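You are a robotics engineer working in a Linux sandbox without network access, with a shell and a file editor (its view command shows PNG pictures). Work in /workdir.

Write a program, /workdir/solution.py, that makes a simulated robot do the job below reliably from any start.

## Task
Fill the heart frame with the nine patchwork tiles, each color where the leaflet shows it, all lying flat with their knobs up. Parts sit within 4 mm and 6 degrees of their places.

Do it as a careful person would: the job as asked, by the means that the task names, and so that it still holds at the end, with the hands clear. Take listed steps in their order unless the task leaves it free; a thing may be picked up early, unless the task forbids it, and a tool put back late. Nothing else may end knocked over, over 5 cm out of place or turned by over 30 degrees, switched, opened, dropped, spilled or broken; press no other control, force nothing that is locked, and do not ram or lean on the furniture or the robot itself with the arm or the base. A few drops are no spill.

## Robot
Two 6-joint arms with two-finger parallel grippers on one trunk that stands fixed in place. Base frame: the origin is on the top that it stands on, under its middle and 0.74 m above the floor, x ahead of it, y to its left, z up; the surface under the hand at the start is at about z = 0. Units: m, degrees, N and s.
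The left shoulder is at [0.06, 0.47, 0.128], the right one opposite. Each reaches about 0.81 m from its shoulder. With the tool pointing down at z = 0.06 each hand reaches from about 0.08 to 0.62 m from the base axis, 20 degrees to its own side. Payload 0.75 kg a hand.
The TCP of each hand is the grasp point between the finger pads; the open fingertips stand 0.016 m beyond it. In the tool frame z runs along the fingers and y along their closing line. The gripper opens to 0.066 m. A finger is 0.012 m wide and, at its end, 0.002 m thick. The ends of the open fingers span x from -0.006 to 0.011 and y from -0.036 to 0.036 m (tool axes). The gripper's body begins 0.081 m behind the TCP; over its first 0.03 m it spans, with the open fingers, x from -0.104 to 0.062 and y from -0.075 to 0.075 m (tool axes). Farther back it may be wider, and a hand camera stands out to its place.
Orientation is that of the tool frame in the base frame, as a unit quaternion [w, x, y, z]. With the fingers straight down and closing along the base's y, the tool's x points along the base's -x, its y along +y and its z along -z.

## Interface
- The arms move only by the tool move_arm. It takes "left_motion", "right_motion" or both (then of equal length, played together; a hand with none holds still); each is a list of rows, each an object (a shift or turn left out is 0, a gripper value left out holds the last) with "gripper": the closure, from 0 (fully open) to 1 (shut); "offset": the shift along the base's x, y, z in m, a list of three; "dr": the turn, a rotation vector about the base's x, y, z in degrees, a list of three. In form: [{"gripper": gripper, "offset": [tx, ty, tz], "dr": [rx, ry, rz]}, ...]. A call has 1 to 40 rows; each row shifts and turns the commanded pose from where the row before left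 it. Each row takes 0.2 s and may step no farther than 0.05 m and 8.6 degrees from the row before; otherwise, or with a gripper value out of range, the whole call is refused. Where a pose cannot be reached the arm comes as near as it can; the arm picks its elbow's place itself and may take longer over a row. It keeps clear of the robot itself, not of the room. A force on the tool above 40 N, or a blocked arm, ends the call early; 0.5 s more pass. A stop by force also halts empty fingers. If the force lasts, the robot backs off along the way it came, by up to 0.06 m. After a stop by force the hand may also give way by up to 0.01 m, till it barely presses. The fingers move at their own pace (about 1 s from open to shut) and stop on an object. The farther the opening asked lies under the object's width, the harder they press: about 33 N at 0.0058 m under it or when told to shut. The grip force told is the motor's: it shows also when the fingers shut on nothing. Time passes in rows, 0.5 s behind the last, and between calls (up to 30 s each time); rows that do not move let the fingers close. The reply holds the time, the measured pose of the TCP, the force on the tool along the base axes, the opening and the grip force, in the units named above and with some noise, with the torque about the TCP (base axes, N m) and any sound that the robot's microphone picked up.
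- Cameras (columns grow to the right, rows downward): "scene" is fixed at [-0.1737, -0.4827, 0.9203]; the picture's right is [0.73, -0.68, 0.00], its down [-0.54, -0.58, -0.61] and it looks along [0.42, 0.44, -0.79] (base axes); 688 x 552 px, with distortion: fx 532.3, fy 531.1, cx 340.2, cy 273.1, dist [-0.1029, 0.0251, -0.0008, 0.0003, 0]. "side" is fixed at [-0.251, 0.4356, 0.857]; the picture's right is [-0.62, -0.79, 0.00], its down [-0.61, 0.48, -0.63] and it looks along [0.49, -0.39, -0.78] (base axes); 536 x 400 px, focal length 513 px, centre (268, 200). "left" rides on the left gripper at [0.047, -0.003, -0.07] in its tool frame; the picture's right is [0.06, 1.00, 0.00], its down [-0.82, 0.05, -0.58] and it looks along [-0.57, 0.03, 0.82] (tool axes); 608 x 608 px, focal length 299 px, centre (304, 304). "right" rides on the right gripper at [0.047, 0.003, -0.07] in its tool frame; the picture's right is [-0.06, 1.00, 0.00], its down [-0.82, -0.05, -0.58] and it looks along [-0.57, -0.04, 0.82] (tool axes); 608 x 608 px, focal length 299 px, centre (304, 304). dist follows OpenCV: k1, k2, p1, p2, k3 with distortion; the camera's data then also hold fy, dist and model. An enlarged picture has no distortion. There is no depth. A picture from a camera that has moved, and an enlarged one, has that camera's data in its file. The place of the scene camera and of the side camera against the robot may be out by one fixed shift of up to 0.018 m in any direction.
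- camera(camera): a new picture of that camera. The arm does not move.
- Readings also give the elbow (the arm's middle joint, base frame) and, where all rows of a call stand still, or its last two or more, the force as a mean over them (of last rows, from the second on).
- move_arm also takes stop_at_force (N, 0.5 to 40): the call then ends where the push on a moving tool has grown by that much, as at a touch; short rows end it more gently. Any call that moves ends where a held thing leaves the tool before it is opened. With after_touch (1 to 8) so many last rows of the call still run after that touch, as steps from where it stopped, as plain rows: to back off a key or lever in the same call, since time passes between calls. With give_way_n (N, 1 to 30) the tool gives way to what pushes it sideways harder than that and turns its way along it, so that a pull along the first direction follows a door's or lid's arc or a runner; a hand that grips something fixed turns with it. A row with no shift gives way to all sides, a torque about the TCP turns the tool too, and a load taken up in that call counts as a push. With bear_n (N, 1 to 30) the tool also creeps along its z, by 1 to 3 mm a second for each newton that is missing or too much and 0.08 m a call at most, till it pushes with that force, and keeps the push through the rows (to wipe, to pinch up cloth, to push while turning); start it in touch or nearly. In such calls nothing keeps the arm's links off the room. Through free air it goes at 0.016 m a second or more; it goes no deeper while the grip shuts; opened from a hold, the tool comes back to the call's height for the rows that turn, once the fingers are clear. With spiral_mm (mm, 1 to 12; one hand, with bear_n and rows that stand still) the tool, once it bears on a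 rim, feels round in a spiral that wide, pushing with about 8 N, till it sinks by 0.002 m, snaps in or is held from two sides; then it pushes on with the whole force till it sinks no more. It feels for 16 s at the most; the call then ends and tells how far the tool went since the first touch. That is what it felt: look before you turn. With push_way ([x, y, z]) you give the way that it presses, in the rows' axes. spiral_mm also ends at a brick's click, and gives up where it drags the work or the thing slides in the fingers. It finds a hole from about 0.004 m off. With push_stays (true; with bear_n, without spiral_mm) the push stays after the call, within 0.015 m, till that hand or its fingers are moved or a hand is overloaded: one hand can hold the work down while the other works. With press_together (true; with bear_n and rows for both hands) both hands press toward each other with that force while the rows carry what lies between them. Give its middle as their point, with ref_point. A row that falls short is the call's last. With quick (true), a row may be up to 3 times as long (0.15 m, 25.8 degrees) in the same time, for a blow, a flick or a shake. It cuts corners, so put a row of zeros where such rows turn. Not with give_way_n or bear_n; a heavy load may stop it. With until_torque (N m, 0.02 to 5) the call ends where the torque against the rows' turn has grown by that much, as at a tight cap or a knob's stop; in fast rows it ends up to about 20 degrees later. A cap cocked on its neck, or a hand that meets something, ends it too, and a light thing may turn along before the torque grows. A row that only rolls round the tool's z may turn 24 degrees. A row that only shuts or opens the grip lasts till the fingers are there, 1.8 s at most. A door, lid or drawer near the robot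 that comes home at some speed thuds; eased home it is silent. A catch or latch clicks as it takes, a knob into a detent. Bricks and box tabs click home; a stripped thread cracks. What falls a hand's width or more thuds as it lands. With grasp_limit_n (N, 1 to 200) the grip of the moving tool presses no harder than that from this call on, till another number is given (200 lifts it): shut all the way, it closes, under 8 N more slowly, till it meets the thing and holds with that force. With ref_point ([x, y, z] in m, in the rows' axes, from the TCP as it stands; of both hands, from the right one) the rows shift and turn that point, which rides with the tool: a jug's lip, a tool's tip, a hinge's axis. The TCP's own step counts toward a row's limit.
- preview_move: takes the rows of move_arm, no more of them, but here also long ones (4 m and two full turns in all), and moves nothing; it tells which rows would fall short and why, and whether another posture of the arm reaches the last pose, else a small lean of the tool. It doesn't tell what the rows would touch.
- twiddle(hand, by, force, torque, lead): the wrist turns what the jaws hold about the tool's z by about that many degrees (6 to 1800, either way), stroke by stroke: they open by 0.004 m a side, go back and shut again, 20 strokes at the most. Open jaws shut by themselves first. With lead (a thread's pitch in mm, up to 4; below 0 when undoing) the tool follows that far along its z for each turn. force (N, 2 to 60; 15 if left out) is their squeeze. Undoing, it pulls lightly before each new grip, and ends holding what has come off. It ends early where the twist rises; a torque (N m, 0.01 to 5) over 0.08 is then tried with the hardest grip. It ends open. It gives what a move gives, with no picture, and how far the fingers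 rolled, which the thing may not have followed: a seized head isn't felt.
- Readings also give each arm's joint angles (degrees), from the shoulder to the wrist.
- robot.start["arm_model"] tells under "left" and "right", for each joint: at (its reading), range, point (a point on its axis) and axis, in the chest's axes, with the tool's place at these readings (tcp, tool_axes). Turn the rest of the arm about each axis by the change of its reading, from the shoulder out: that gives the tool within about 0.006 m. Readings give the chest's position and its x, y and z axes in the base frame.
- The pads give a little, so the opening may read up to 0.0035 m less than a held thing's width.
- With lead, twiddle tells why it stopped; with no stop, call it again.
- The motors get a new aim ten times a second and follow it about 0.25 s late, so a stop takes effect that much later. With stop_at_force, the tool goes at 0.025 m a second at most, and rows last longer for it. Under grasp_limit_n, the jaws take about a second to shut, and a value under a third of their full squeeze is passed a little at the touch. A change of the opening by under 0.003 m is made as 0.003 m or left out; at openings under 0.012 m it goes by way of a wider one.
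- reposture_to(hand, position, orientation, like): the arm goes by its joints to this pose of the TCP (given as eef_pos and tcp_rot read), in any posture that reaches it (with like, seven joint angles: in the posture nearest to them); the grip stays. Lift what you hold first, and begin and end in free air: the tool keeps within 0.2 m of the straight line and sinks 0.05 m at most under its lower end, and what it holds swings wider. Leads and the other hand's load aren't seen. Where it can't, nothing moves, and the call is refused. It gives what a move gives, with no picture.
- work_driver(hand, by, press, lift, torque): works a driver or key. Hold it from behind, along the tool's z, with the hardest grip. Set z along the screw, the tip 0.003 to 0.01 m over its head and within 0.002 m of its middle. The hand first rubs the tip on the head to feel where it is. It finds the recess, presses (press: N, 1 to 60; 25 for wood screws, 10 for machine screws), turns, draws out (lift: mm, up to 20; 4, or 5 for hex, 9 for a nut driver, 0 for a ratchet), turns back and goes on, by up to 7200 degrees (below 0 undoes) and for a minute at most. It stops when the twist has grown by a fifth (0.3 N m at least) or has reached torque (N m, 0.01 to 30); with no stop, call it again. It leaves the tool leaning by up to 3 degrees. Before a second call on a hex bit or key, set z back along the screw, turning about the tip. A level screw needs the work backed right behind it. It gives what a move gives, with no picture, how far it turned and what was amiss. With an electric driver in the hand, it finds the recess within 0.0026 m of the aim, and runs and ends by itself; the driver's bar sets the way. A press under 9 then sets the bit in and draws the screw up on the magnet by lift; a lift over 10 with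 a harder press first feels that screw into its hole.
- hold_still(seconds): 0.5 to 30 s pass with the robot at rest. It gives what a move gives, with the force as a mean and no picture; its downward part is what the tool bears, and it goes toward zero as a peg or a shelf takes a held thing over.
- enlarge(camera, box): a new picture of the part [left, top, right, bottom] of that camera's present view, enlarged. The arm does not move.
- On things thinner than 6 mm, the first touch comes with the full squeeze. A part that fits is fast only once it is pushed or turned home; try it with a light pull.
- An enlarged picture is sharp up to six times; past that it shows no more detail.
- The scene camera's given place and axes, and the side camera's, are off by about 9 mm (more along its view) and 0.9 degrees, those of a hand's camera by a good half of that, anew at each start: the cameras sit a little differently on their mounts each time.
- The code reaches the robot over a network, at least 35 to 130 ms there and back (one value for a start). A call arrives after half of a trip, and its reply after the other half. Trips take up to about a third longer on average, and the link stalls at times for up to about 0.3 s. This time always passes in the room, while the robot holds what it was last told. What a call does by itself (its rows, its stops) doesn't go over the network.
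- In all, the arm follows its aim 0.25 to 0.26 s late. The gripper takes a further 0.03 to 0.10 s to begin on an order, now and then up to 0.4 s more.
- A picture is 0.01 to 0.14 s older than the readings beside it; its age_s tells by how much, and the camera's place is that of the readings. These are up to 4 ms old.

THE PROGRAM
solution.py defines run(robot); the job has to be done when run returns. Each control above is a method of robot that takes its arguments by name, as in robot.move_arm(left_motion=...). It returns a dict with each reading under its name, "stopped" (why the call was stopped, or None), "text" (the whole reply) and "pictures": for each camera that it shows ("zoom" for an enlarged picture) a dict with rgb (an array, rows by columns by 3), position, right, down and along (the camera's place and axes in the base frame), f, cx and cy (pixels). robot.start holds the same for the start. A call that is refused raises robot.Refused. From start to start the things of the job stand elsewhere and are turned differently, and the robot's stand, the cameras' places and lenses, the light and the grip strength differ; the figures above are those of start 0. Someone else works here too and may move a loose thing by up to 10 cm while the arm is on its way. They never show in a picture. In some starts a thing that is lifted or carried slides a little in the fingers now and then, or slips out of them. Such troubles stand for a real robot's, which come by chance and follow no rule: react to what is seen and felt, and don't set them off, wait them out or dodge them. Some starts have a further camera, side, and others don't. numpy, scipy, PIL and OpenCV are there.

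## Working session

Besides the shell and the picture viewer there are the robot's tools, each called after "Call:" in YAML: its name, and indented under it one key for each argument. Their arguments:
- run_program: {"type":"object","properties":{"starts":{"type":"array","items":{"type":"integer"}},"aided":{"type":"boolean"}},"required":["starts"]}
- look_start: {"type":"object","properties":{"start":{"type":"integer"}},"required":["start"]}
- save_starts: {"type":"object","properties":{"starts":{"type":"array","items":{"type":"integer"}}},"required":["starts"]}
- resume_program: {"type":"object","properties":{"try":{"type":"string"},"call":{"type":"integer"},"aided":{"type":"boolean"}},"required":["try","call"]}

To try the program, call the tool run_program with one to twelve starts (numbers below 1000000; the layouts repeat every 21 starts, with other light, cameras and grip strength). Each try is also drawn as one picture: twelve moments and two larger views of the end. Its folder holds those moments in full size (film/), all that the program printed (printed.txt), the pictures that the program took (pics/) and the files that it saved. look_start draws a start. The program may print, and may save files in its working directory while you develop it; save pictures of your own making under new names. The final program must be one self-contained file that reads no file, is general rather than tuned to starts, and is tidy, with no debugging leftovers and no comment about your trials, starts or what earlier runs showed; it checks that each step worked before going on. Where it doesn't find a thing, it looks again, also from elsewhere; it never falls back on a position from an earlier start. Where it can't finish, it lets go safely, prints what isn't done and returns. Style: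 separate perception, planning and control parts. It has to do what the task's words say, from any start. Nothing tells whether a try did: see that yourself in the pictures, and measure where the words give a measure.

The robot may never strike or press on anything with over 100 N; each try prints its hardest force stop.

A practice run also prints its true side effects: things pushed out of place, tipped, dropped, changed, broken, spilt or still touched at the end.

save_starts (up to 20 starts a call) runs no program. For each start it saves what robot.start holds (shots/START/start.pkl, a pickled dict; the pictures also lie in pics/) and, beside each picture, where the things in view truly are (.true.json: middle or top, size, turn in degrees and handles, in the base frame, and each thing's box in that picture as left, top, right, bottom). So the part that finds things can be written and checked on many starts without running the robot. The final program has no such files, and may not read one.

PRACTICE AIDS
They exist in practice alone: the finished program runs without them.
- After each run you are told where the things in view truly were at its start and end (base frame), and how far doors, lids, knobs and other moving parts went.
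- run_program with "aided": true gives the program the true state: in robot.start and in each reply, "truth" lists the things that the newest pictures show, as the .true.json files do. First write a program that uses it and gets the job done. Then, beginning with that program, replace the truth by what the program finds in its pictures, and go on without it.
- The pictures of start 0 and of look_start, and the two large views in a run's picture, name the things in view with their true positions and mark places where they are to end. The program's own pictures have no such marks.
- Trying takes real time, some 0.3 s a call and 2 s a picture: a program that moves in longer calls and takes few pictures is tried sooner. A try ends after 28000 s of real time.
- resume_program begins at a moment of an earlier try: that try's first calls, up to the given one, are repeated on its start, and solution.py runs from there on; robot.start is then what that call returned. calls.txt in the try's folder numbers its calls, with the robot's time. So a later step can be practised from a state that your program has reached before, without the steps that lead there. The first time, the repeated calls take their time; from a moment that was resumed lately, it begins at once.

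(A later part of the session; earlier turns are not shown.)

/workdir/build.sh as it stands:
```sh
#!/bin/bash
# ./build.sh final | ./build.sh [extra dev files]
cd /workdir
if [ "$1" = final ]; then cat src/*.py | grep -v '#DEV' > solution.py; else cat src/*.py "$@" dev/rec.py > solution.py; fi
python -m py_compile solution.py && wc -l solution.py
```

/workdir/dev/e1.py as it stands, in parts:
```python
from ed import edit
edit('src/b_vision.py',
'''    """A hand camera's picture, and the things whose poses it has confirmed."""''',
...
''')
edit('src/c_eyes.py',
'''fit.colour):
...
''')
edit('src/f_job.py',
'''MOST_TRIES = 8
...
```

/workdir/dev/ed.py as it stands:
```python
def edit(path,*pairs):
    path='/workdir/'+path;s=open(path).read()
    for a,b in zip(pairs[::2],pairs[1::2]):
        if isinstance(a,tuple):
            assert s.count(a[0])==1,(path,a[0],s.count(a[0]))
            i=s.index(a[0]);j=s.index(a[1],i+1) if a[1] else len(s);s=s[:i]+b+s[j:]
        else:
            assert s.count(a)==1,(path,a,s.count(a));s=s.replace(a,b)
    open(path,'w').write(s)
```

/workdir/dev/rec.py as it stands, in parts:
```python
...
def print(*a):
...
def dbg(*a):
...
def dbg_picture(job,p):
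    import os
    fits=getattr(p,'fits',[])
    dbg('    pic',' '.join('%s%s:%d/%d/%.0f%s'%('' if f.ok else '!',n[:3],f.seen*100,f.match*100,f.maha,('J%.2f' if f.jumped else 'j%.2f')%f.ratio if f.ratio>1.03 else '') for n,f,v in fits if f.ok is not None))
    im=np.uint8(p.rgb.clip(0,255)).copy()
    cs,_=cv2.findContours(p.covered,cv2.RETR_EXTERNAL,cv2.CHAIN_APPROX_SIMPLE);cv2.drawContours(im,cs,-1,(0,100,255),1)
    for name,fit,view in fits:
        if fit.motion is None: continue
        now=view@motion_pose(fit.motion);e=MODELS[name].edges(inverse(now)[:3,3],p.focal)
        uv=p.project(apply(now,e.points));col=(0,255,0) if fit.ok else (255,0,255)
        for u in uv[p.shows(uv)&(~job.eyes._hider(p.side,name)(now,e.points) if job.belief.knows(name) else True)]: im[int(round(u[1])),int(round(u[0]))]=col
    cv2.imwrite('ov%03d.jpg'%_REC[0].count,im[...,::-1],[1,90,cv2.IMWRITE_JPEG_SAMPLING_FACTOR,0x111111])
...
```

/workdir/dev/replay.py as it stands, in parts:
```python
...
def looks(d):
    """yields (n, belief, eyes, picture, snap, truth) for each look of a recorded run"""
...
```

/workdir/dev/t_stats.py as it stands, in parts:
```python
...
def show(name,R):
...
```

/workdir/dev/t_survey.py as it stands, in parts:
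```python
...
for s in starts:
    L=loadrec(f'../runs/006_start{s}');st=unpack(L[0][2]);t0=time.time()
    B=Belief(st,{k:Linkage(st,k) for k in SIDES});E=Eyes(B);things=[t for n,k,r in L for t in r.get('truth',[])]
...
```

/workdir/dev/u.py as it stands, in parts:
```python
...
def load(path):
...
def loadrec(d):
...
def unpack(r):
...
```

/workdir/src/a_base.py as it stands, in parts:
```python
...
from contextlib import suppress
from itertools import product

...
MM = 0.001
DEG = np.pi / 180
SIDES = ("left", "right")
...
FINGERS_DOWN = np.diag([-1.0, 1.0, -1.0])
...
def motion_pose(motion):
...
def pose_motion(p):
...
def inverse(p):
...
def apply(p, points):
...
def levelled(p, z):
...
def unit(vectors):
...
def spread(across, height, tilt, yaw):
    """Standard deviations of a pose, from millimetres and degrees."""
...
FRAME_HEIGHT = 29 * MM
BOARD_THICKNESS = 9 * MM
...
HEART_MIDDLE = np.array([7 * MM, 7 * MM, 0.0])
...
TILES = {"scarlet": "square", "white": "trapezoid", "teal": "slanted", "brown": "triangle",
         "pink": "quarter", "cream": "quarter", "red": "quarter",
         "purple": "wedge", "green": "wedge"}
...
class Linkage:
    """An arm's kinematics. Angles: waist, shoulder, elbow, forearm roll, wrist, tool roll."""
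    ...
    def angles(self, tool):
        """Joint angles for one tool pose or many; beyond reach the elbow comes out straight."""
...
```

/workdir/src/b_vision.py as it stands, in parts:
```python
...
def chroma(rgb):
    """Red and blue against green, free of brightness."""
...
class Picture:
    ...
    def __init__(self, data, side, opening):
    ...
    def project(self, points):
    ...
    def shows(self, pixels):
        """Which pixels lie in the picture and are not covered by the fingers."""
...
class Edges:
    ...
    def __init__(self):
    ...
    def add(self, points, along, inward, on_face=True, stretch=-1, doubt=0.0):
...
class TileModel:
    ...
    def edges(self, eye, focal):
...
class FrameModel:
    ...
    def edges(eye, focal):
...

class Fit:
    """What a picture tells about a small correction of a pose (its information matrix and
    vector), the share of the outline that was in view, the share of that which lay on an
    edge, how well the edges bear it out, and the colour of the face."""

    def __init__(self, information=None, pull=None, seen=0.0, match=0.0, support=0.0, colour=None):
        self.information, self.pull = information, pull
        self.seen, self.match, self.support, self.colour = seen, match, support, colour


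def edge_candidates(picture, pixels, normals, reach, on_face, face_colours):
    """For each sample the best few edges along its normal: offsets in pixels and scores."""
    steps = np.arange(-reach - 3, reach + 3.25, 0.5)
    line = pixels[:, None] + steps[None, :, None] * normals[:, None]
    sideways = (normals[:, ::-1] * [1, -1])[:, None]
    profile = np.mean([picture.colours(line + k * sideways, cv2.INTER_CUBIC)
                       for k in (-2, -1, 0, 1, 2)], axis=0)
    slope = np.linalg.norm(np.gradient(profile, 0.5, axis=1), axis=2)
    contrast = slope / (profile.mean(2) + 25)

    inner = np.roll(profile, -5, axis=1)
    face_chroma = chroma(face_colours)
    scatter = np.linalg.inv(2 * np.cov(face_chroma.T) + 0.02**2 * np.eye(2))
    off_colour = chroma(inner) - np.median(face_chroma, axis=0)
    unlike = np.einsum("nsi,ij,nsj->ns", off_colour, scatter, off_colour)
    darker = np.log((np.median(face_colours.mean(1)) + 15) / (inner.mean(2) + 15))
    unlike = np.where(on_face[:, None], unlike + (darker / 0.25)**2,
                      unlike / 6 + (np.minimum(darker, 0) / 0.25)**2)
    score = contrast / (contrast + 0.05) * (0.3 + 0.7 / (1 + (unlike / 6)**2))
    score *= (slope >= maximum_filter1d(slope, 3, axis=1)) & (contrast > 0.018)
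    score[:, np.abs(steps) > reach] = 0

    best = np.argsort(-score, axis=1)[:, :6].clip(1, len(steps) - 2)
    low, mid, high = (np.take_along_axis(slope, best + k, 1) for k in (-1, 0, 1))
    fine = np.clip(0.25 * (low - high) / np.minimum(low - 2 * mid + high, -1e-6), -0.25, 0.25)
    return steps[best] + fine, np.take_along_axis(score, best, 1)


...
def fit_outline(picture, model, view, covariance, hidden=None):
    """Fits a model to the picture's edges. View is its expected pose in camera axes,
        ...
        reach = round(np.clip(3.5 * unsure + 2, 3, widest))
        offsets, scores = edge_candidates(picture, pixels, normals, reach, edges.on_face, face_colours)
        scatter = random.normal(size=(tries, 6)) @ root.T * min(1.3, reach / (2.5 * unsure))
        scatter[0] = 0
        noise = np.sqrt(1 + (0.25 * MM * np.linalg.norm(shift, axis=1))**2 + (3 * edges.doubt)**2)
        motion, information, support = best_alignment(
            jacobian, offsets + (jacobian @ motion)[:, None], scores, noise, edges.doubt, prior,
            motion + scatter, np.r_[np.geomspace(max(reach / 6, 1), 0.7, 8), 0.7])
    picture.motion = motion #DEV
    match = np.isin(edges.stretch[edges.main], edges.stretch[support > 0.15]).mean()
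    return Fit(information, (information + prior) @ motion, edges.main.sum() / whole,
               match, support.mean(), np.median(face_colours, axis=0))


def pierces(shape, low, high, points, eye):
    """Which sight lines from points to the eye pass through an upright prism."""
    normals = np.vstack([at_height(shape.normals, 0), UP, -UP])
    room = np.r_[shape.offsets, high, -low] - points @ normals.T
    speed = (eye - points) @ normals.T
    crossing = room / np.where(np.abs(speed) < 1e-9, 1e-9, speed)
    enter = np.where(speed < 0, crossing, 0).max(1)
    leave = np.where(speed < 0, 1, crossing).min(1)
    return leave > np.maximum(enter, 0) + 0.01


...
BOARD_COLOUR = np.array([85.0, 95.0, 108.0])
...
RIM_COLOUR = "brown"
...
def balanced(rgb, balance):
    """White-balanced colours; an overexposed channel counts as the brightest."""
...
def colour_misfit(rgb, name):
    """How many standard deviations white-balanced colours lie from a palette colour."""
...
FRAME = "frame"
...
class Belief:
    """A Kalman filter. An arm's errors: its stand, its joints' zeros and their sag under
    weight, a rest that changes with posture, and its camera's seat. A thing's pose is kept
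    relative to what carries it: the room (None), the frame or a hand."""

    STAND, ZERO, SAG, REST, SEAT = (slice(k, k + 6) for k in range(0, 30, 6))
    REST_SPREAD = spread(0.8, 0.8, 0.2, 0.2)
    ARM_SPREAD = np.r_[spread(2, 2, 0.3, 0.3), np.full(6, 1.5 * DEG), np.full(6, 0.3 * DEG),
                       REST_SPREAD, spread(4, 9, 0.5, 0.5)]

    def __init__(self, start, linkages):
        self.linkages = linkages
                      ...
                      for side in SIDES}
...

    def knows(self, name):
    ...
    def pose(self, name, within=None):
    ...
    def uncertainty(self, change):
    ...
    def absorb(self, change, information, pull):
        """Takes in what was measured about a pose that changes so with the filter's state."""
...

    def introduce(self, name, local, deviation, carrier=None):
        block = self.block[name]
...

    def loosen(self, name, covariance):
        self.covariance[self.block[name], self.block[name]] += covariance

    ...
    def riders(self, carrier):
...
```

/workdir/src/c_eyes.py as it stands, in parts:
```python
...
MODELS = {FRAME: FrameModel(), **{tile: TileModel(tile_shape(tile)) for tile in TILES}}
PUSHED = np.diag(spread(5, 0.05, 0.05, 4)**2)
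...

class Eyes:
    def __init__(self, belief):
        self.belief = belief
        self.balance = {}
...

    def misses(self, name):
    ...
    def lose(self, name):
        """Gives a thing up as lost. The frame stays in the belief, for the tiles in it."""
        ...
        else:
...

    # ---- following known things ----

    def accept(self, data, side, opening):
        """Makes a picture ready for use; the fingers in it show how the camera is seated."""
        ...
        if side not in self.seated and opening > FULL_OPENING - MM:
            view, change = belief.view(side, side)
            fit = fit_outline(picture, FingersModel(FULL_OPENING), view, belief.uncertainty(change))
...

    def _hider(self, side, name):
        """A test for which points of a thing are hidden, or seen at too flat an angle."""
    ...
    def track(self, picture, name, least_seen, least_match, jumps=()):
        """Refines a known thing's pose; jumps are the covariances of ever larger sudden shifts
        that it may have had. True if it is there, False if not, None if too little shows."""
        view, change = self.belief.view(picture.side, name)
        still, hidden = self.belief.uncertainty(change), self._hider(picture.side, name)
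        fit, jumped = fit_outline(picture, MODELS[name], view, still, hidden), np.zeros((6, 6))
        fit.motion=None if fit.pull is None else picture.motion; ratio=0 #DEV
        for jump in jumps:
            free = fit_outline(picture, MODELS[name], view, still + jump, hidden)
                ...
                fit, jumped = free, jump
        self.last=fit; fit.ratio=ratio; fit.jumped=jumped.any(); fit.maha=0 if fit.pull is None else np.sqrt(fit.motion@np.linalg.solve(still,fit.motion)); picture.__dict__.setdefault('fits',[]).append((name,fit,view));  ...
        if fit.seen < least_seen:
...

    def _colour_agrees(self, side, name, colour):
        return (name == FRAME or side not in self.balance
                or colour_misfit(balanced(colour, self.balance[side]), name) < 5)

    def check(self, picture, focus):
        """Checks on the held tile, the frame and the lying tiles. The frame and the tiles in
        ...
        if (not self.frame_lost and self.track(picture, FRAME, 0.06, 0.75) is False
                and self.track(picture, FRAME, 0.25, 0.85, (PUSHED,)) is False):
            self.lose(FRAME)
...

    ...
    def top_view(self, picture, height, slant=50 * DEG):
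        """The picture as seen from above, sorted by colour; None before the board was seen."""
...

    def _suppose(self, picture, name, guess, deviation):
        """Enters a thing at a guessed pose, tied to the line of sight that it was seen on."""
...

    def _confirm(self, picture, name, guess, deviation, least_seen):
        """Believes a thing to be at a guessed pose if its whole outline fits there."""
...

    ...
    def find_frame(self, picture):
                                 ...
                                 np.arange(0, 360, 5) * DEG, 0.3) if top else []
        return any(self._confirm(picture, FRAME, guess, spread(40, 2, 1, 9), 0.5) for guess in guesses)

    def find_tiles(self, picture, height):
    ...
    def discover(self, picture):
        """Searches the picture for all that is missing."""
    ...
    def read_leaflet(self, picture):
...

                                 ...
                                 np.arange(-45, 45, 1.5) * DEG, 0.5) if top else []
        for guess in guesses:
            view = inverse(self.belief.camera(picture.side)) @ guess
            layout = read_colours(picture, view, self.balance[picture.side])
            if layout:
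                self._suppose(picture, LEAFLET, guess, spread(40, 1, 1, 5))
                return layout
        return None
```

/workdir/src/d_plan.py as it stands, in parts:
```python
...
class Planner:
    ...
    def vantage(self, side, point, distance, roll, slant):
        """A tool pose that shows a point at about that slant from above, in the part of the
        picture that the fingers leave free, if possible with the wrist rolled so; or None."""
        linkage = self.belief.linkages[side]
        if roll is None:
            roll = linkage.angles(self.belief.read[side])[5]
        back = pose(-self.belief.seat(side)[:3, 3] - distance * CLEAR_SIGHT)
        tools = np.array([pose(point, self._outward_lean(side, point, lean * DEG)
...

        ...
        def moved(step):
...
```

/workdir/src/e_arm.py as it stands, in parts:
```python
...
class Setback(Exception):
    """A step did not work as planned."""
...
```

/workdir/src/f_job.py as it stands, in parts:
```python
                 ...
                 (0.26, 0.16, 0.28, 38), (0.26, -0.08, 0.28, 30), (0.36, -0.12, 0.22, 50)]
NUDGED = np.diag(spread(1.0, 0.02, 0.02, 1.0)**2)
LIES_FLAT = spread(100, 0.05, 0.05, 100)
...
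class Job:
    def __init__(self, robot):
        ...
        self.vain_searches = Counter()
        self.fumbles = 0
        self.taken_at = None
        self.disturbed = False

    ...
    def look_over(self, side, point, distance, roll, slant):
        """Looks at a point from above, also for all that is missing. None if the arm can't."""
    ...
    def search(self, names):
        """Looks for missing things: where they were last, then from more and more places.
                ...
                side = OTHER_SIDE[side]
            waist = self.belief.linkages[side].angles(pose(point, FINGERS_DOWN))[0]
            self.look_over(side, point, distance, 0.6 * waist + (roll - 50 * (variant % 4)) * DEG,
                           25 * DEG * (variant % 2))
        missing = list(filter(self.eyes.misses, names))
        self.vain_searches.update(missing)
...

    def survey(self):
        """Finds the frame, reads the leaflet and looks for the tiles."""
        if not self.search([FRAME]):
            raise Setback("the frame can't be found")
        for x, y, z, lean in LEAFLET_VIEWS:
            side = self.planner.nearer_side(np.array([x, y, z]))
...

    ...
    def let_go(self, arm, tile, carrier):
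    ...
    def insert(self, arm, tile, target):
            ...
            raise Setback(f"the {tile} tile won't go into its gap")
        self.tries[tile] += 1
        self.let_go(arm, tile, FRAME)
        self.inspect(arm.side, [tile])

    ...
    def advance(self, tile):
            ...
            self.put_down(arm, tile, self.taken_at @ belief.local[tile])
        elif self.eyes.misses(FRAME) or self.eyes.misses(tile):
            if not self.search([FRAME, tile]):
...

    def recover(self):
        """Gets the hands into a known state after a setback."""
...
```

View /workdir/tmp/a.png

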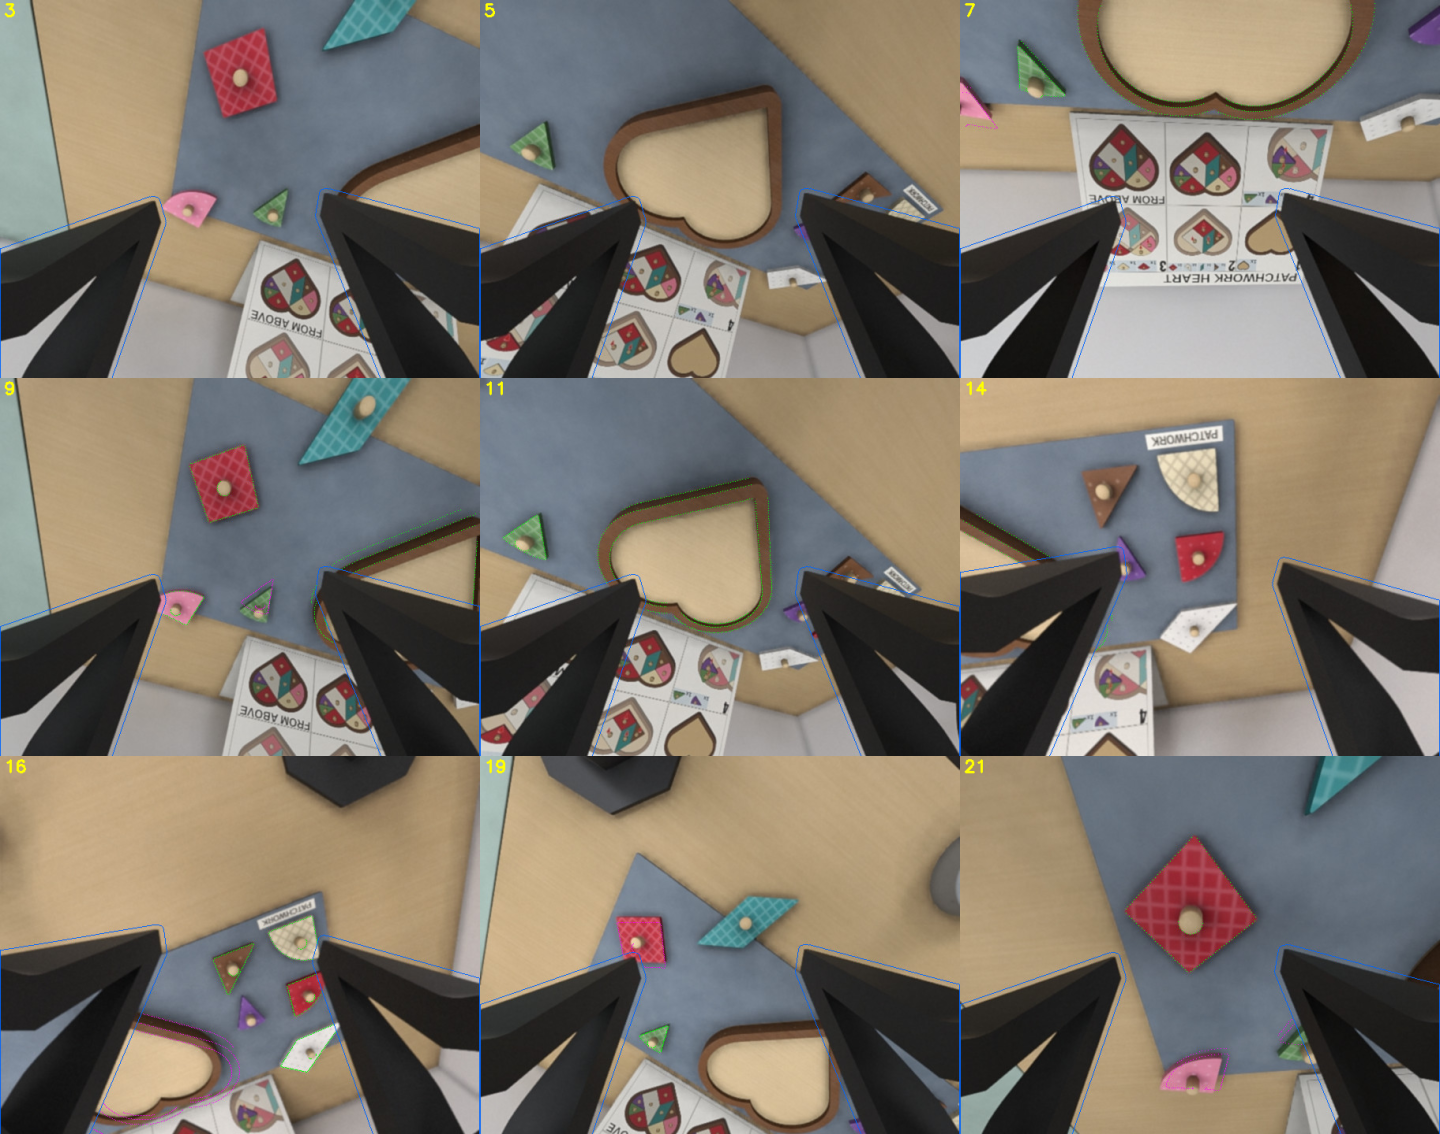

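```bash
cd /workdir && cp -r src bak/v3 && cd dev && python - <<'E'
from ed import edit
edit('src/b_vision.py','''    picture.motion = motion #DEV
''','''    picture.motion = motion; picture.face_colours = face_colours; picture.unsure = (unsure, np.percentile(np.linalg.norm(jacobian @ root, axis=1) / np.linalg.norm(shift, axis=1), 80)) #DEV
''')
E
cat > t_false.py <<'E'
from replay import *
import pickle
rng=np.random.default_rng(0);rows=[]
for run in sys.argv[2:]:
  for r,make in looks(run):
    if r['lost'] or (r['n']>40 and rng.random()>0.4): continue
    B,E,p,tr=make()
    if p.side not in E.balance: 
        E.top_view(p,BOARD_THICKNESS)
        if p.side not in E.balance: continue
    for t in B.riders(p.side): E.track(p,t,0.15,0.75)
    view,change=B.view(p.side,FRAME);C=B.uncertainty(change);hid=E._hider(p.side,FRAME)
    def rec(kind,f,err=0):
        c=balanced(p.face_colours,E.balance[p.side])
        rows.append(dict(run=run,n=r['n'],kind=kind,seen=f.seen,match=f.match,support=f.support,unsure=p.unsure,err=err,col=np.float32(c),maha=np.sqrt(p.motion@np.linalg.solve(C,p.motion)),held=bool(B.riders(p.side)),conf=len(B.riders(FRAME))))
    f=fit_outline(p,MODELS[FRAME],view,C,hid)
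    if f.seen<0.06: continue
    rec('real',f)
    if f.match<0.95: continue
    good=view@motion_pose(p.motion)
    pts=MODELS[FRAME].face;pts=pts[p.shows(p.project(apply(good,pts)))&~hid(good,pts)]
    for sd in (1.5,6):
        v=good@motion_pose(rng.normal(size=6)*spread(10,5,1,2))
        g=fit_outline(p,MODELS[FRAME],v,C+np.diag(spread(sd,sd/2,sd/6,sd/4)**2),hid)
        if g.seen>=0.06: rec('pert',g,np.linalg.norm(p.project(apply(v@motion_pose(p.motion),pts))-p.project(apply(good,pts)),axis=1).mean())
pickle.dump(rows,open(f'../tmp/false{sys.argv[1]}.pkl','wb'))
E
(OMP_NUM_THREADS=1 python t_false.py a 014_start14 014_start16 014_start17 014_start21 014_start22 014_start23 012_start11 012_start12 &
OMP_NUM_THREADS=1 python t_false.py b 014_start24 014_start25 014_start26 014_start27 014_start28 014_start29 012_start15 012_start19; wait)
```

```text
(no output)
```

```bash
cd /workdir/dev && cat > t_f2.py <<'E'
from lib import *
import pickle
np.set_printoptions(precision=3,suppress=True,linewidth=180)
R=pickle.load(open('../tmp/falsea.pkl','rb'))+pickle.load(open('../tmp/falseb.pkl','rb'))
real=[r for r in R if r['kind']=='real' and r['run']!='014_start26']
print(len(R),len(real))
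for run in sorted({r['run'] for r in real}):
    c=np.array([np.r_[np.median(chroma(r['col']),0),np.log((np.median(r['col'].mean(1))+2)/BOARD_COLOUR.mean())] for r in real if r['run']==run and r['match']>.9])
    print(run,len(c),np.median(c,0),c.std(0),'maha early',np.array([r['maha'] for r in real if r['run']==run and r['n']<30]).round(1))
q=[0,1,2,5,10,50,90,99]
for k in('seen','match','support','maha'): print(k,np.percentile([r[k] for r in real],q))
print('unsure mm',np.percentile([r['unsure'][1]*1e3 for r in real],[10,50,70,80,90,95,99]))
print('unsure mm held',np.percentile([r['unsure'][1]*1e3 for r in real if r['held']],[10,50,70,80,90,95,99,100]))
for th in (3,4,5):
    for r in R: r['f%d'%th]=(colour_misfit(r['col'],'brown')<th).mean()
    print('filled',th,np.percentile([r['f%d'%th] for r in real],q))
false=[r for r in R if r['kind']=='pert' and r['err']>3]
print(len(false),'false; of pert',sum(r['kind']=='pert' for r in R))
for lo,hi in((.06,.15),(.15,.25),(.25,.4),(.4,.6),(.6,1.1)):
    f=[r for r in false if lo<=r['seen']<hi];g=[r for r in real if lo<=r['seen']<hi]
    print(lo,hi,len(f),len(g),*['| %s: %d %.2f'%(n,sum(map(t,f)),np.mean(list(map(t,g)))) for n,t in dict(
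      m75=lambda r:r['match']>.75,m85=lambda r:r['match']>.85,m93=lambda r:r['match']>.93,c=lambda r:r['match']>.75 and r['f4']>.8,both=lambda r:r['match']>.9 and r['f4']>.9).items()])
for r in R:
    if r['kind']=='real' and (r['run']=='014_start26' and r['n']<70 or r['run']!='014_start26' and (r['match']<.9 or r['f4']<.9)): print(r['run'],r['n'],np.array([r['seen'],r['match'],r['support'],r['f4'],r['unsure'][1]*1e3,r['maha']]))
E
python t_f2.py
```

```text
2371 802
012_start11 48 [ 0.121 -0.08  -0.45 ] [0.007 0.007 0.121] maha early [1.  0.6 2.6 2.5 0.9 2.3]
012_start12 76 [ 0.12  -0.079 -0.405] [0.005 0.006 0.136] maha early [1.6 0.8 0.4 1.1 1.5 0.8 1.2 0.5 0.5 1.1]
012_start15 43 [ 0.118 -0.077 -0.431] [0.006 0.007 0.127] maha early [1.9 0.8 0.7 0.7 1.3 1.4 1.  0.6 1.3]
012_start19 52 [ 0.119 -0.079 -0.359] [0.004 0.004 0.102] maha early [1.3 0.6 0.7 2.7 2.5 1.  2.4 0.9]
014_start14 47 [ 0.115 -0.075 -0.4  ] [0.007 0.007 0.14 ] maha early [1.8 0.8 1.1 1.4 1.9 1.9 1.6]
014_start16 54 [ 0.12  -0.079 -0.367] [0.007 0.007 0.111] maha early [1.1 0.7 0.6 1.4 1.5 1.1 1.5 0.6]
014_start17 63 [ 0.12  -0.08  -0.441] [0.006 0.006 0.109] maha early [4.8 1.4 2.3 1.3 0.4 2.6 1.4]
014_start21 56 [ 0.117 -0.077 -0.442] [0.006 0.006 0.152] maha early [1.5 0.7 0.9 2.4 1.2 2.  0.8 0.6 0.8 1.2]
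014_start22 45 [ 0.118 -0.08  -0.477] [0.004 0.005 0.101] maha early [1.9 0.5 0.9 1.4 2.6 0.6 0.7 0.7 1.2]
014_start23 65 [ 0.12  -0.078 -0.47 ] [0.007 0.007 0.107] maha early [2.3 0.6 0.8 2.  2.2 1.  2.4]
014_start24 37 [ 0.124 -0.084 -0.444] [0.007 0.007 0.116] maha early [2.1 0.9 1.3 2.4 2.1 1.2]
014_start25 54 [ 0.12  -0.08  -0.375] [0.005 0.005 0.112] maha early [1.6 1.3 0.6 3.6 3.8 1.7 0.7 1.8 3.7]
014_start27 51 [ 0.117 -0.075 -0.514] [0.005 0.005 0.153] maha early [2.8 1.2 0.9 1.9 2.9 0.7]
014_start28 55 [ 0.12  -0.079 -0.49 ] [0.006 0.008 0.138] maha early [1.3 0.8 0.4 1.6 2.6 1.1 0.7 0.6 0.6]
014_start29 44 [ 0.122 -0.082 -0.473] [0.006 0.007 0.108] maha early [1.8 0.4 0.9 1.8 1.5]
seen [0.061 0.066 0.083 0.101 0.118 0.221 0.682 0.945]
match [0.515 0.88  0.919 0.956 0.98  1.    1.    1.   ]
support [0.353 0.626 0.651 0.683 0.705 0.781 0.848 0.88 ]
maha [0.078 0.17  0.194 0.27  0.352 0.804 1.865 3.459]
unsure mm [ 0.134  0.65   1.026  1.231  2.066  3.428 26.265]
unsure mm held [0.277 0.608 0.741 0.801 1.078 1.286 1.906 4.412]
filled 3 [0.    0.694 0.744 0.862 0.929 1.    1.    1.   ]
filled 4 [0.    0.788 0.86  0.939 0.973 1.    1.    1.   ]
filled 5 [0.    0.825 0.9   0.944 0.979 1.    1.    1.   ]
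901 false; of pert 1533
0.06 0.15 313 197 | m75: 117 1.00 | m85: 96 0.99 | m93: 77 0.95 | c: 97 0.96 | both: 79 0.91
0.15 0.25 357 286 | m75: 114 0.99 | m85: 83 0.98 | m93: 70 0.97 | c: 98 0.99 | both: 74 0.96
0.25 0.4 120 119 | m75: 27 1.00 | m85: 10 1.00 | m93: 5 0.98 | c: 17 1.00 | both: 6 0.99
0.4 0.6 56 85 | m75: 14 1.00 | m85: 5 1.00 | m93: 4 1.00 | c: 13 1.00 | both: 4 1.00
0.6 1.1 55 115 | m75: 4 1.00 | m85: 1 1.00 | m93: 0 1.00 | c: 1 1.00 | both: 0 1.00
014_start14 37 [0.2   1.    0.848 0.839 0.318 0.538]
014_start16 177 [0.134 1.    0.699 0.757 0.317 1.287]
014_start16 209 [0.116 0.981 0.736 0.871 0.214 0.882]
014_start17 39 [0.215 0.857 0.692 1.    1.452 3.401]
014_start17 70 [0.169 1.    0.85  0.792 0.424 1.408]
014_start17 178 [0.107 1.    0.789 0.774 0.305 0.464]
014_start17 180 [0.112 1.    0.787 0.703 0.196 0.339]
014_start17 291 [0.16  0.795 0.724 1.    0.994 1.691]
014_start22 14 [ 0.228  0.529  0.56   0.    26.624  1.416]
014_start22 39 [0.355 0.889 0.691 0.986 1.459 2.589]
014_start22 261 [0.149 1.    0.802 0.837 0.395 0.73 ]
014_start23 33 [0.099 1.    0.741 0.703 1.071 1.703]
012_start11 35 [0.16  1.    0.75  0.836 0.408 0.546]
012_start11 37 [0.156 0.986 0.725 0.859 0.266 0.639]
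012_start11 192 [0.239 0.807 0.353 1.    0.759 1.017]
012_start12 14 [ 0.221  0.515  0.558  0.    28.104  1.098]
012_start12 218 [0.086 0.897 0.758 1.    1.064 0.575]
014_start24 234 [0.094 0.837 0.61  1.    0.66  0.386]
014_start25 228 [0.118 1.    0.774 0.826 0.277 0.353]
014_start25 232 [0.123 1.    0.782 0.822 0.204 0.415]
014_start25 268 [0.094 0.86  0.677 0.861 0.538 0.625]
014_start25 272 [0.101 0.891 0.7   0.909 0.243 0.648]
014_start26 7 [0.572 0.962 0.818 1.    3.809 4.978]
014_start26 9 [0.386 0.92  0.536 0.873 3.687 1.266]
014_start26 11 [0.912 1.    0.787 1.    1.692 1.671]
014_start26 14 [ 0.149  0.868  0.661  0.823 27.497  1.752]
014_start26 16 [0.702 0.7   0.36  0.361 4.886 3.491]
014_start26 33 [0.436 0.724 0.513 0.8   2.738 1.365]
014_start26 35 [0.351 1.    0.733 1.    0.446 2.355]
014_start26 37 [0.412 1.    0.763 1.    0.283 1.107]
014_start26 40 [0.331 1.    0.792 1.    0.734 0.842]
014_start26 42 [0.322 1.    0.765 1.    0.681 1.189]
014_start26 47 [0.809 1.    0.803 1.    1.095 3.135]
014_start26 48 [0.336 1.    0.644 1.    0.149 0.316]
014_start27 129 [0.167 0.842 0.688 1.    0.647 0.692]
014_start28 43 [0.147 1.    0.827 0.744 0.444 0.561]
014_start28 47 [0.149 1.    0.837 0.787 0.217 0.685]
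014_start28 237 [0.116 1.    0.765 0.86  0.357 0.383]
014_start29 249 [0.11  0.88  0.676 0.944 0.558 0.185]
012_start15 79 [0.075 1.    0.86  0.688 0.503 0.431]
012_start19 86 [0.186 0.953 0.796 0.897 1.317 0.456]
012_start19 226 [0.147 1.    0.795 0.871 0.36  0.656]
```

```bash
cd /workdir/dev && cat > t_err.py <<'E'
from lib import *
import pickle
np.set_printoptions(precision=1,suppress=True,linewidth=220,floatmode='fixed')
A=[]
for d in sorted(glob.glob('../runs/01[234]_*')):
    f=sorted(glob.glob(d+'/rec*.pkl'))
    for g in f[::-1]:
        S=[r for n,k,r in pickle.load(open(g,'rb')) if n=='snap']
        if S: break
    b=S[-1]['belief']
    for s in SIDES:
        e=b['errors'][s];v=np.r_[e[:3]*1e3,e[3:18]/DEG,e[24:27]*1e3,e[27:]/DEG]
        if '26' not in d: A.append(v)
        if d[-2:] in('26','17','25'): print(d[8:],s[0],v[:6],v[6:12],v[12:18],v[18:])
A=np.array(A);np.set_printoptions(precision=2)
for v in (A.mean(0),A.std(0),abs(A).max(0)): print(v[:6],v[6:12],v[12:18],v[18:])
E
python t_err.py
```

```text
014_start17 l [ 0.8 -0.5 -2.4 -0.5 -0.2  0.1] [ 1.9 -0.6  0.4 -3.4  2.9 -0.8] [0.0 0.1 0.0 0.0 0.1 0.0] [ 0.8  9.1 -7.0 -0.5  0.9  0.0]
014_start17 r [-3.2 -4.1  0.9  0.3 -0.1 -0.1] [-1.5 -0.8  0.6  6.9 -1.5 -0.7] [ 0.0  0.1 -0.0  0.3  0.0  0.0] [ 2.7  2.5  2.1  0.0  0.1 -0.4]
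014_start25 l [ 4.5 -0.6 -0.8 -0.2 -0.1  0.0] [ 0.7  0.5 -0.4 -2.6  0.3  2.0] [ 0.0 -0.0  0.0  0.1  0.1  0.0] [-5.0  2.0 12.6  0.1 -0.4 -0.0]
014_start25 r [ 1.8 -3.0 -2.2 -0.1 -0.0 -0.0] [-0.1  0.0 -0.3 -0.2 -0.0 -2.2] [0.0 0.0 0.0 0.1 0.1 0.0] [ 0.8 -4.7 -0.8 -0.2  0.5  0.0]
014_start26 l [ 2.1 -9.2  0.3 -0.1 -0.1 -0.1] [-3.1 -0.2  0.6  2.8  1.1 -1.2] [ 0.0  0.0  0.0  0.0 -0.0  0.0] [-2.9 10.1 -1.4 -0.0  0.6 -0.1]
014_start26 r [-5.4 10.0  1.1  0.3 -0.4  0.1] [ 1.3  0.8 -0.6 -5.7 -1.1  1.1] [0.0 0.1 0.0 0.2 0.5 0.0] [ 0.0 -0.8  2.2 -0.1  0.3 -0.5]
[-0.02 -0.32 -0.58 -0.04  0.05 -0.00] [-0.10 -0.17  0.03  0.21 -0.37 -0.19] [0.00 0.02 0.03 0.07 0.05 0.00] [-1.16  0.32 -0.54  0.10  0.03 -0.09]
[2.07 1.64 1.24 0.22 0.24 0.03] [0.84 0.47 0.49 2.72 1.34 1.62] [0.00 0.02 0.06 0.09 0.14 0.00] [2.77 3.09 5.38 0.37 0.33 0.31]
[7.40 4.13 3.28 0.45 0.68 0.08] [2.06 1.27 1.72 6.88 3.32 3.77] [0.00 0.07 0.33 0.31 0.55 0.00] [ 6.41  9.09 14.69  0.91  0.86  0.67]
```

```bash
cd /workdir/dev && cat > e2.py <<'E'
from ed import edit
edit('src/b_vision.py',
('''class Fit:''','''def edge_candidates'''),
'''@dataclass
class Fit:
    """What a picture tells about a small correction of a pose."""

    information: np.ndarray = None
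    pull: np.ndarray = None
    vagueness: float = 0.0  # how unsure the outline's place was beforehand
    seen: float = 0.0  # the share of the outline that is in view
    match: float = 0.0  # the share of that which lies on an edge
    support: float = 0.0  # how well the edges bear it out
    colour: np.ndarray = None


''',
('''    picture.motion = motion;''','''def pierces'''),
'''    picture.motion = motion #DEV
    vagueness = np.percentile(np.linalg.norm(jacobian @ root, axis=1) / np.linalg.norm(shift, axis=1), 80)
    match = np.isin(edges.stretch[edges.main], edges.stretch[support > 0.15]).mean()
    return Fit(information, (information + prior) @ motion, vagueness, edges.main.sum() / whole,
               match, support.mean(), np.median(face_colours, axis=0))


''',
('''    ARM_SPREAD = ''','''    def __init__(self, start, linkages)'''),
'''    ARM_SPREAD = np.r_[spread(2.5, 2, 0.3, 0.3), np.array([1.2, 1, 1, 3.5, 2.2, 2.2]) * DEG,
                       np.full(6, 0.4 * DEG), REST_SPREAD, spread(4, 9, 0.5, 0.5)]

''',
('''    def introduce(''','''    def loosen('''),
'''    def introduce(self, name, place, deviation):
        self.carrier[name], self.local[name] = None, place
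        self.unlearn(name, deviation)

    def unlearn(self, name, deviation):
        """Keeps only a rough idea of a thing's pose or of an arm's errors."""
        self.covariance[self.block[name]] = 0
        self.covariance[:, self.block[name]] = 0
        self.loosen(name, np.diag(deviation**2))

''')
edit('src/a_base.py','''from itertools''','''from dataclasses import dataclass
from itertools''')
edit('src/c_eyes.py',
'''

class Eyes:''','''FRAME_GUESS = spread(40, 2, 1, 9)


class Eyes:''',
'''    # ---- following known things ----
''','''    def start_afresh(self):
        """Gives up what was learnt about the arms, and the places in the room that rest on it."""
        belief = self.belief
        for side in SIDES:
            belief.unlearn(side, belief.ARM_SPREAD)
        self.seated.clear()
        for tile in belief.riders(None):
            self.lose(tile)
        if belief.knows(FRAME):
            belief.introduce(FRAME, levelled(belief.pose(FRAME), BOARD_THICKNESS + FRAME_HEIGHT), FRAME_GUESS)

    # ---- following known things ----
''',
('''        """Refines a known thing's pose;''','''        view, change'''),
'''        """Refines a known thing's pose; jumps are the covariances of ever larger sudden shifts
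        that it may have had. True if it is there, False if not, None if too little shows.
        Where its place is vague, one edge might be taken for another, so more has to show."""
''',
'''ratio=0 #DEV
''','''ratio=0; vag=fit.vagueness #DEV
        if fit.vagueness > 3 * MM and self.belief.carrier[name] not in SIDES:
            picture.doubted.add(name)
            least_seen, least_match = max(least_seen, 0.5), max(least_match, 0.88)
''',
'''self.last=fit; fit.ratio''','''self.last=fit; fit.vag=vag; fit.ratio''',
('''        return (name == FRAME or side''','''    def check'''),
'''        own = RIM_COLOUR if name == FRAME else name
        return side not in self.balance or colour_misfit(balanced(colour, self.balance[side]), own) < 5

''',
'''FRAME, 0.25, 0.85, (PUSHED,)''','''FRAME, 0.25, 0.92, (PUSHED,)''',
('''    def _suppose''','''    def _confirm'''),
'''    def _may_be_at(self, picture, name, guess):
        """Whether a known thing may be where it seems without having been moved."""
        offset = pose_motion(inverse(self.belief.pose(name)) @ guess)
        covariance = self.belief.uncertainty(self.belief.view(picture.side, name)[1])
        return offset @ np.linalg.solve(covariance + np.diag(spread(2, 10, 5, 2)**2), offset) < 14

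    def _suppose(self, picture, name, guess, deviation):
        """Enters a thing at a guessed pose, tied to the line of sight that it was seen on."""
        belief = self.belief
        if deviation is not None:
            belief.introduce(name, guess, deviation)
        view, change = belief.view(picture.side, name)
        sight = unit(inverse(view)[:3, 3])
        information = np.zeros((6, 6))
        information[:3, :3] = (np.eye(3) - np.outer(sight, sight)) / (3 * MM)**2
        information[5, 5] = (4.5 * DEG if name == FRAME else 8 * DEG)**-2
        belief.absorb(change, information, information @ pose_motion(inverse(belief.pose(name)) @ guess))

''')
E
echo
```

```text
(no output)
```

```bash
cd /workdir/dev && cat >> e2.py <<'E'
edit('src/c_eyes.py',
'''        """Enters a thing at a guessed pose, tied to the line of sight that it was seen on."""
''','''        """Ties a thing to the line of sight that it was seen on. With a deviation, it is
        entered anew at the guessed pose; without, it is taken to have stayed in its place."""
''',
'''(4.5 * DEG if name == FRAME else 8 * DEG)**-2''','''(8 * DEG if name in TILES else 4 * DEG)**-2''',
'''        return any(self._confirm(picture, FRAME, guess, spread(40, 2, 1, 9), 0.5) for guess in guesses)
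''','''        for guess in guesses:
            unmoved = self.belief.knows(FRAME) and self._may_be_at(picture, FRAME, guess)
            if (unmoved and self._confirm(picture, FRAME, guess, None, 0.5)
                    or self._confirm(picture, FRAME, guess, FRAME_GUESS, 0.5)):
                return True
        return False
''')
edit('src/d_plan.py',
'''if possible with the wrist rolled so; or None."""
        linkage = self.belief.linkages[side]
        if roll is None:
            roll = linkage.angles(self.belief.read[side])[5]
''','''if possible with the wrist rolled so; or None."""
        linkage = self.belief.linkages[side]
        roll = (linkage.angles(self.belief.read[side])[5] if roll is None
                else roll + 0.6 * linkage.angles(pose(point, FINGERS_DOWN))[0])
''')
edit('src/f_job.py',
'''NUDGED = ''','''CALIBRATION_VIEWS = [(0.3, 0, 25), (0.23, 100, 0), (0.23, -100, 0)]
NUDGED = ''',
'''        self.fumbles = 0
        self.taken_at''','''        self.setbacks = 0
        self.fumbles = 0
        self.taken_at''',
('''            waist = self.belief''','''        missing = list'''),
'''            self.look_over(side, point, distance, (roll - 50 * (variant % 4)) * DEG, 25 * DEG * (variant % 2))
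''',
('''    def survey(self):''','''        for x, y, z, lean'''),
'''    def frame_middle(self):
        if not self.search([FRAME]):
            raise Setback("the frame can't be found")
        return apply(self.belief.pose(FRAME), HEART_MIDDLE)

    def calibrate(self):
        """Learns the errors of both arms afresh from views of the whole frame."""
        self.setbacks = 0
        self.eyes.start_afresh()
        for side, (distance, roll, slant) in product(reversed(SIDES), CALIBRATION_VIEWS):
            self.look_over(side, self.frame_middle(), distance, roll * DEG, slant * DEG)
        dbg('CALIBRATED', *[self.belief.errors[side][6:12]/DEG for side in SIDES], self.belief.pose(FRAME)[:3,3]*1e3) #DEV

    def survey(self):
        """Finds the frame, reads the leaflet and looks for the tiles."""
        self.calibrate()
''',
'''            if not self.search([FRAME]):
                raise Setback("the frame can't be found")
            tiles = ''','''            self.frame_middle()
            tiles = ''',
'''        self.tries[tile] += 1
        self.let_go(arm, tile, FRAME)''','''        self.tries[tile] += 1
        self.setbacks = 0
        self.let_go(arm, tile, FRAME)''',
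'''        elif self.eyes.misses(FRAME) or self.eyes.misses(tile):''','''        elif not arm and self.setbacks >= 3:
            self.calibrate()
        elif self.eyes.misses(FRAME) or self.eyes.misses(tile):''',
'''                self.tries[tile] += 1
                self.recover()''','''                self.tries[tile] += 1
                self.setbacks += 1
                self.recover()''')
edit('src/f_job.py','''    def frame_middle(self):
''','''    def locate_frame(self):
        """The middle of the heart; looks for the frame first if it is missing."""
''','self.look_over(side, self.frame_middle(),','self.look_over(side, self.locate_frame(),','self.frame_middle()','self.locate_frame()')
edit('dev/rec.py',"""'%s%s:%d/%d/%.0f%s'%('' if f.ok else '!',n[:3],""","""'%s%s:%d/%d/%.0f%s'%('' if f.ok else '!',n[:3]+('~%d'%(f.vag*1e3) if f.vag>0.002 else ''),""")
E
python e2.py && cd .. && ./build.sh && cd dev && sed -i "s#loadrec(f'../runs/006_start{s}')#loadrec(f'../runs/006_start{s}')#" t_survey.py && python t_survey.py 2>&1 | cut -c1-200
cat > t_re.py <<'E'
# replays the first looks of a run with the present code
from lib import *
import lib
for run in sys.argv[1:]:
    L=loadrec('../runs/'+run);st=unpack(L[0][2]);B=Belief(st,{k:Linkage(st,k) for k in SIDES});E=Eyes(B)
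    for i,(n,k,r) in enumerate(L):
        if n!='snap' or r['n']>27: continue
        p=E.accept(list(unpack(L[i-1][2])['pictures'].values())[0],r['side'],r['opening']);E.check(p,r['tile'])
        print(r['n'],r['side'],' '.join('%s%s~%.0f:%d/%d/%.0f'%('' if f.ok else '!',n[:3],f.vag*1e3,f.seen*100,f.match*100,f.maha) for n,f,v in getattr(p,'fits',[]) if f.ok is not None))
        if not r['tile']: E.discover(p)
    print([np.round(B.errors[k][6:12]/DEG,1) for k in SIDES],B.pose(FRAME)[:3,3])
E
python t_re.py 014_start26 014_start17 | grep -v ^found
```

```text
2018 solution.py
1 sc fr pi gr|br wh cr re pu|||te||||True 0.34 0.71 [ 6. -5.] 0.5 MISSING [] 10s
   max [4.82 2.52 1.72 0.49 0.86]
      red False [0.99 0.21 0.45] 0.93 1.2
      red False [0.99 0.21 0.45] 0.92 1.1
2 te sc pi gr|re wh|pu cr br||||fr||True 0.38 0.71 [ 3. -0.] 1.5 MISSING [] 9s
   max [4.7  4.42 2.98 0.58 6.71]
      pink True [0.96 0.   0.5 ] 0.99 2.3
      purple True [0.98 0.   0.7 ] 0.93 0.7
3 sc pi|re wh cr pu|br||te gr||fr||True 0.37 0.70 [ 4. -2.] -0.0 MISSING [] 8s
   max [3.46 2.96 2.63 0.55 1.51]
4 te sc pi|re cr br|fr|wh pu|gr||||True 0.36 0.70 [2. 9.] -1.0 MISSING [] 8s
   max [1.39 1.84 3.01 0.59 1.6 ]
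      red False [0.99 0.2  0.6 ] 0.93 1.8
      red False [0.99 0.2  0.65] 0.93 1.8
6 sc pi|re wh cr br|pu||te gr||fr||True 0.35 0.70 [ -2. -19.] -0.5 MISSING [] 8s
   max [7.74 8.66 4.13 2.97 1.44]
      purple True [0.98 0.   0.65] 0.92 1.5
8 te sc pi gr|br wh cr re pu|||||fr||True 0.34 0.69 [-3.  5.] 0.0 MISSING [] 7s
   max [5.73 1.1  1.32 0.6  0.96]
      red False [0.99 0.21 0.55] 0.91 0.5
      red False [0.99 0.21 0.6 ] 0.91 0.5
10 sc pi gr|wh cr br|pu||te||fr||True 0.35 0.68 [ 7. -3.] 0.5 MISSING ['red'] 9s
   max [5.44 2.7  4.08 0.82 1.52]
11 sc pi gr|re wh cr pu|br||te||fr||True 0.34 0.69 [-1.  5.] -0.0 MISSING [] 8s
   max [5.47 2.71 3.91 1.03 1.23]
      red False [1.   0.21 0.45] 0.93 1.9
      red False [1.   0.21 0.45] 0.93 1.6
12 te pi gr|re wh pu|cr||sc||fr||True 0.34 0.70 [  6. -11.] 0.0 MISSING ['brown'] 10s
   max [4.07 2.23 4.67 2.83 6.15]
13 sc pi gr|re wh cr br||pu|te||fr||True 0.34 0.69 [ 0. -5.] -0.0 MISSING [] 8s
   max [2.47 3.16 2.34 0.54 1.07]
15 te sc gr|re wh pu|cr br||fr|pi|||True 0.34 0.71 [ 5. 11.] 0.5 MISSING [] 8s
   max [3.45 4.7  2.04 1.42 1.48]
18 sc pi gr|re wh pu|cr br||||fr||True 0.37 0.72 [ 2. 11.] -1.0 MISSING ['teal'] 9s
   max [4.39 5.05 3.57 0.58 2.86]
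3 right 
5 right 
7 right fra~4:57/96/3 gre~1:92/100/1
9 right sca~2:100/100/2 pin~1:75/100/2 gre~4:100/100/2
11 right fra~2:91/100/1 gre~1:97/98/0
14 left 
16 left fra~16:58/96/3 whi~4:88/100/2 bro~2:100/98/0 cre~1:84/100/1 red~1:80/100/1
19 right fra~3:88/100/1 sca~1:85/100/0 whi~3:83/100/1 gre~1:95/100/0
21 right sca~1:100/100/3 pin~1:91/100/2
24 right sca~1:86/100/1
26 right sca~0:84/100/1
[array([-0.7,  0.2, -0.2,  2.4,  2.3, -0.8]), array([ 1.7,  0.4,  0.4, -6. , -1.3, -0.1])] [ 0.36 -0.02  0.04]
3 right 
5 right sca~13:70/100/2
8 left 
10 left fra~15:67/100/4 whi~5:62/100/1 bro~2:100/100/3 pur~2:100/100/1
13 right gre~3:94/100/1
15 right fra~2:23/100/0 sca~1:100/100/2 pin~1:100/100/4 gre~2:100/100/1
17 right fra~2:98/100/2 sca~1:73/100/1 bro~2:92/98/1 cre~2:61/100/0 gre~0:100/100/1
20 left fra~2:17/100/2 whi~1:100/100/1 bro~1:100/100/2 red~1:100/100/0 pur~0:100/100/2
22 left fra~2:67/100/1 bro~1:100/100/0 cre~1:100/100/1 pur~0:100/100/0
25 right fra~3:65/97/3 sca~1:100/100/1 gre~0:100/98/1
27 right fra~1:11/100/1 sca~1:100/100/2 gre~0:94/100/1
[array([ 2.4, -1.5,  0.5, -3.7,  2.3, -0.9]), array([-0.7, -0.7, -0.1,  6.9, -0.9, -0.4])] [0.33 0.01 0.04]
```

```bash
cd /workdir/dev && sed -i 's/np.array(\[1.2, 1, 1, 3.5, 2.2, 2.2\])/np.array([1.5, 1, 1, 3.5, 2.2, 2.2])/' ../src/b_vision.py && cat > t_moves.py <<'E'
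# what was moved by someone else, and where drops landed
from lib import *
import re
for d in sorted(glob.glob('../runs/'+sys.argv[1])):
    log=open(d+'/log.txt').read().split('\n')
    for i,l in enumerate(log):
        if 'tile is not where' in l:
            pk=[x for x in log[:i] if 'PICK' in x][-1];nx=[x for x in log[i:] if 'PICK' in x][0]
            g=lambda x:np.array(re.findall(r'\[([^\]]*)\]',x)[-1].split(),float)
            print(d[-7:],pk.split()[:4],np.round(g(nx)-g(pk)),log[i-1][:60] if 'pic' in log[i-1] else log[i-2][:60])
        if 'Setback' in l and 'left the tool' in l:
            print(d[-7:],'DROP',[x[:60] for x in log[i-3:i-1]],[x for x in log[i:] if 'found' in x][:1])
E
python t_moves.py '014*' | cut -c1-260
```

```text
start14 ['[162]', 'PICK', 'pink', 'left'] [-22.  60.  -0.] [168]     pic !pin:84/12/3J1.40
start14 ['[228]', 'PICK', 'red', 'left'] [ 0. -0. -0.] [237]     pic !red:66/78/8J1.16
start16 ['[135]', 'PICK', 'pink', 'right'] [ 6. 56.  1.] [141]     pic !pin:82/14/6J1.61
start21 ['[144]', 'PICK', 'pink', 'right'] [ 12. -67.  -6.] [147]     pic !pin:100/39/16J4.36
start22 DROP ['[100]   in hand [-0.4 -1.3  0.3 -0.1 -0.0 -0.1]', '[100]  CARRY teal 0.0 True [-0.0 35.0 -0.5]'] ['[106] found teal [ 193.6 -298.0   16.3] 0.7']
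start23 DROP ['[266]   in hand [-0.4  0.1  0.5 -1.6 -0.4 -0.6]', '[266]  CARRY purple 2.8 False [202.5 -65.0  17.0]'] ['[272] found purple [391.2 191.7  16.1] 0.8']
start24 ['[287]', 'PICK', 'green', 'right'] [-88.   6.  -2.] [292]     pic fra:11/98/1 !gre:100/46/8J1.31
start25 ['[117]', 'PICK', 'brown', 'left'] [-36. 269. -13.] [120]     pic fra:39/100/2 !bro:91/52/9J2.59 gre:92/100/1 sc
start25 ['[242]', 'PICK', 'red', 'left'] [ 0. -0.  1.] [251]     pic !red:69/78/6J1.10
start26 ['[84]', 'PICK', 'white', 'right'] [24. 18.  2.] [87]     pic !whi:96/49/2
start26 ['[244]', 'PICK', 'brown', 'left'] [-8.  5.  2.] [246]     pic !bro:100/57/10J3.03
start26 ['[299]', 'PICK', 'pink', 'left'] [-30. -20.   2.] [302]     pic !fra:14/35/1 bro:70/100/1 !pin:88/35/4J2.01
start26 DROP ['[318]     pic pin:61/100/14J3.38 !fra:28/51/1 !fra:28/51/1j1', '>> Setback: the frame is not where it was'] ['[326] found frame [360.4  -0.8  38.1]']
start26 DROP ['[549]     pic cre:70/100/24J6.64 !fra:6/22/0 !whi:45/57/3 !t', '>> Setback: the frame is not where it was'] []
```

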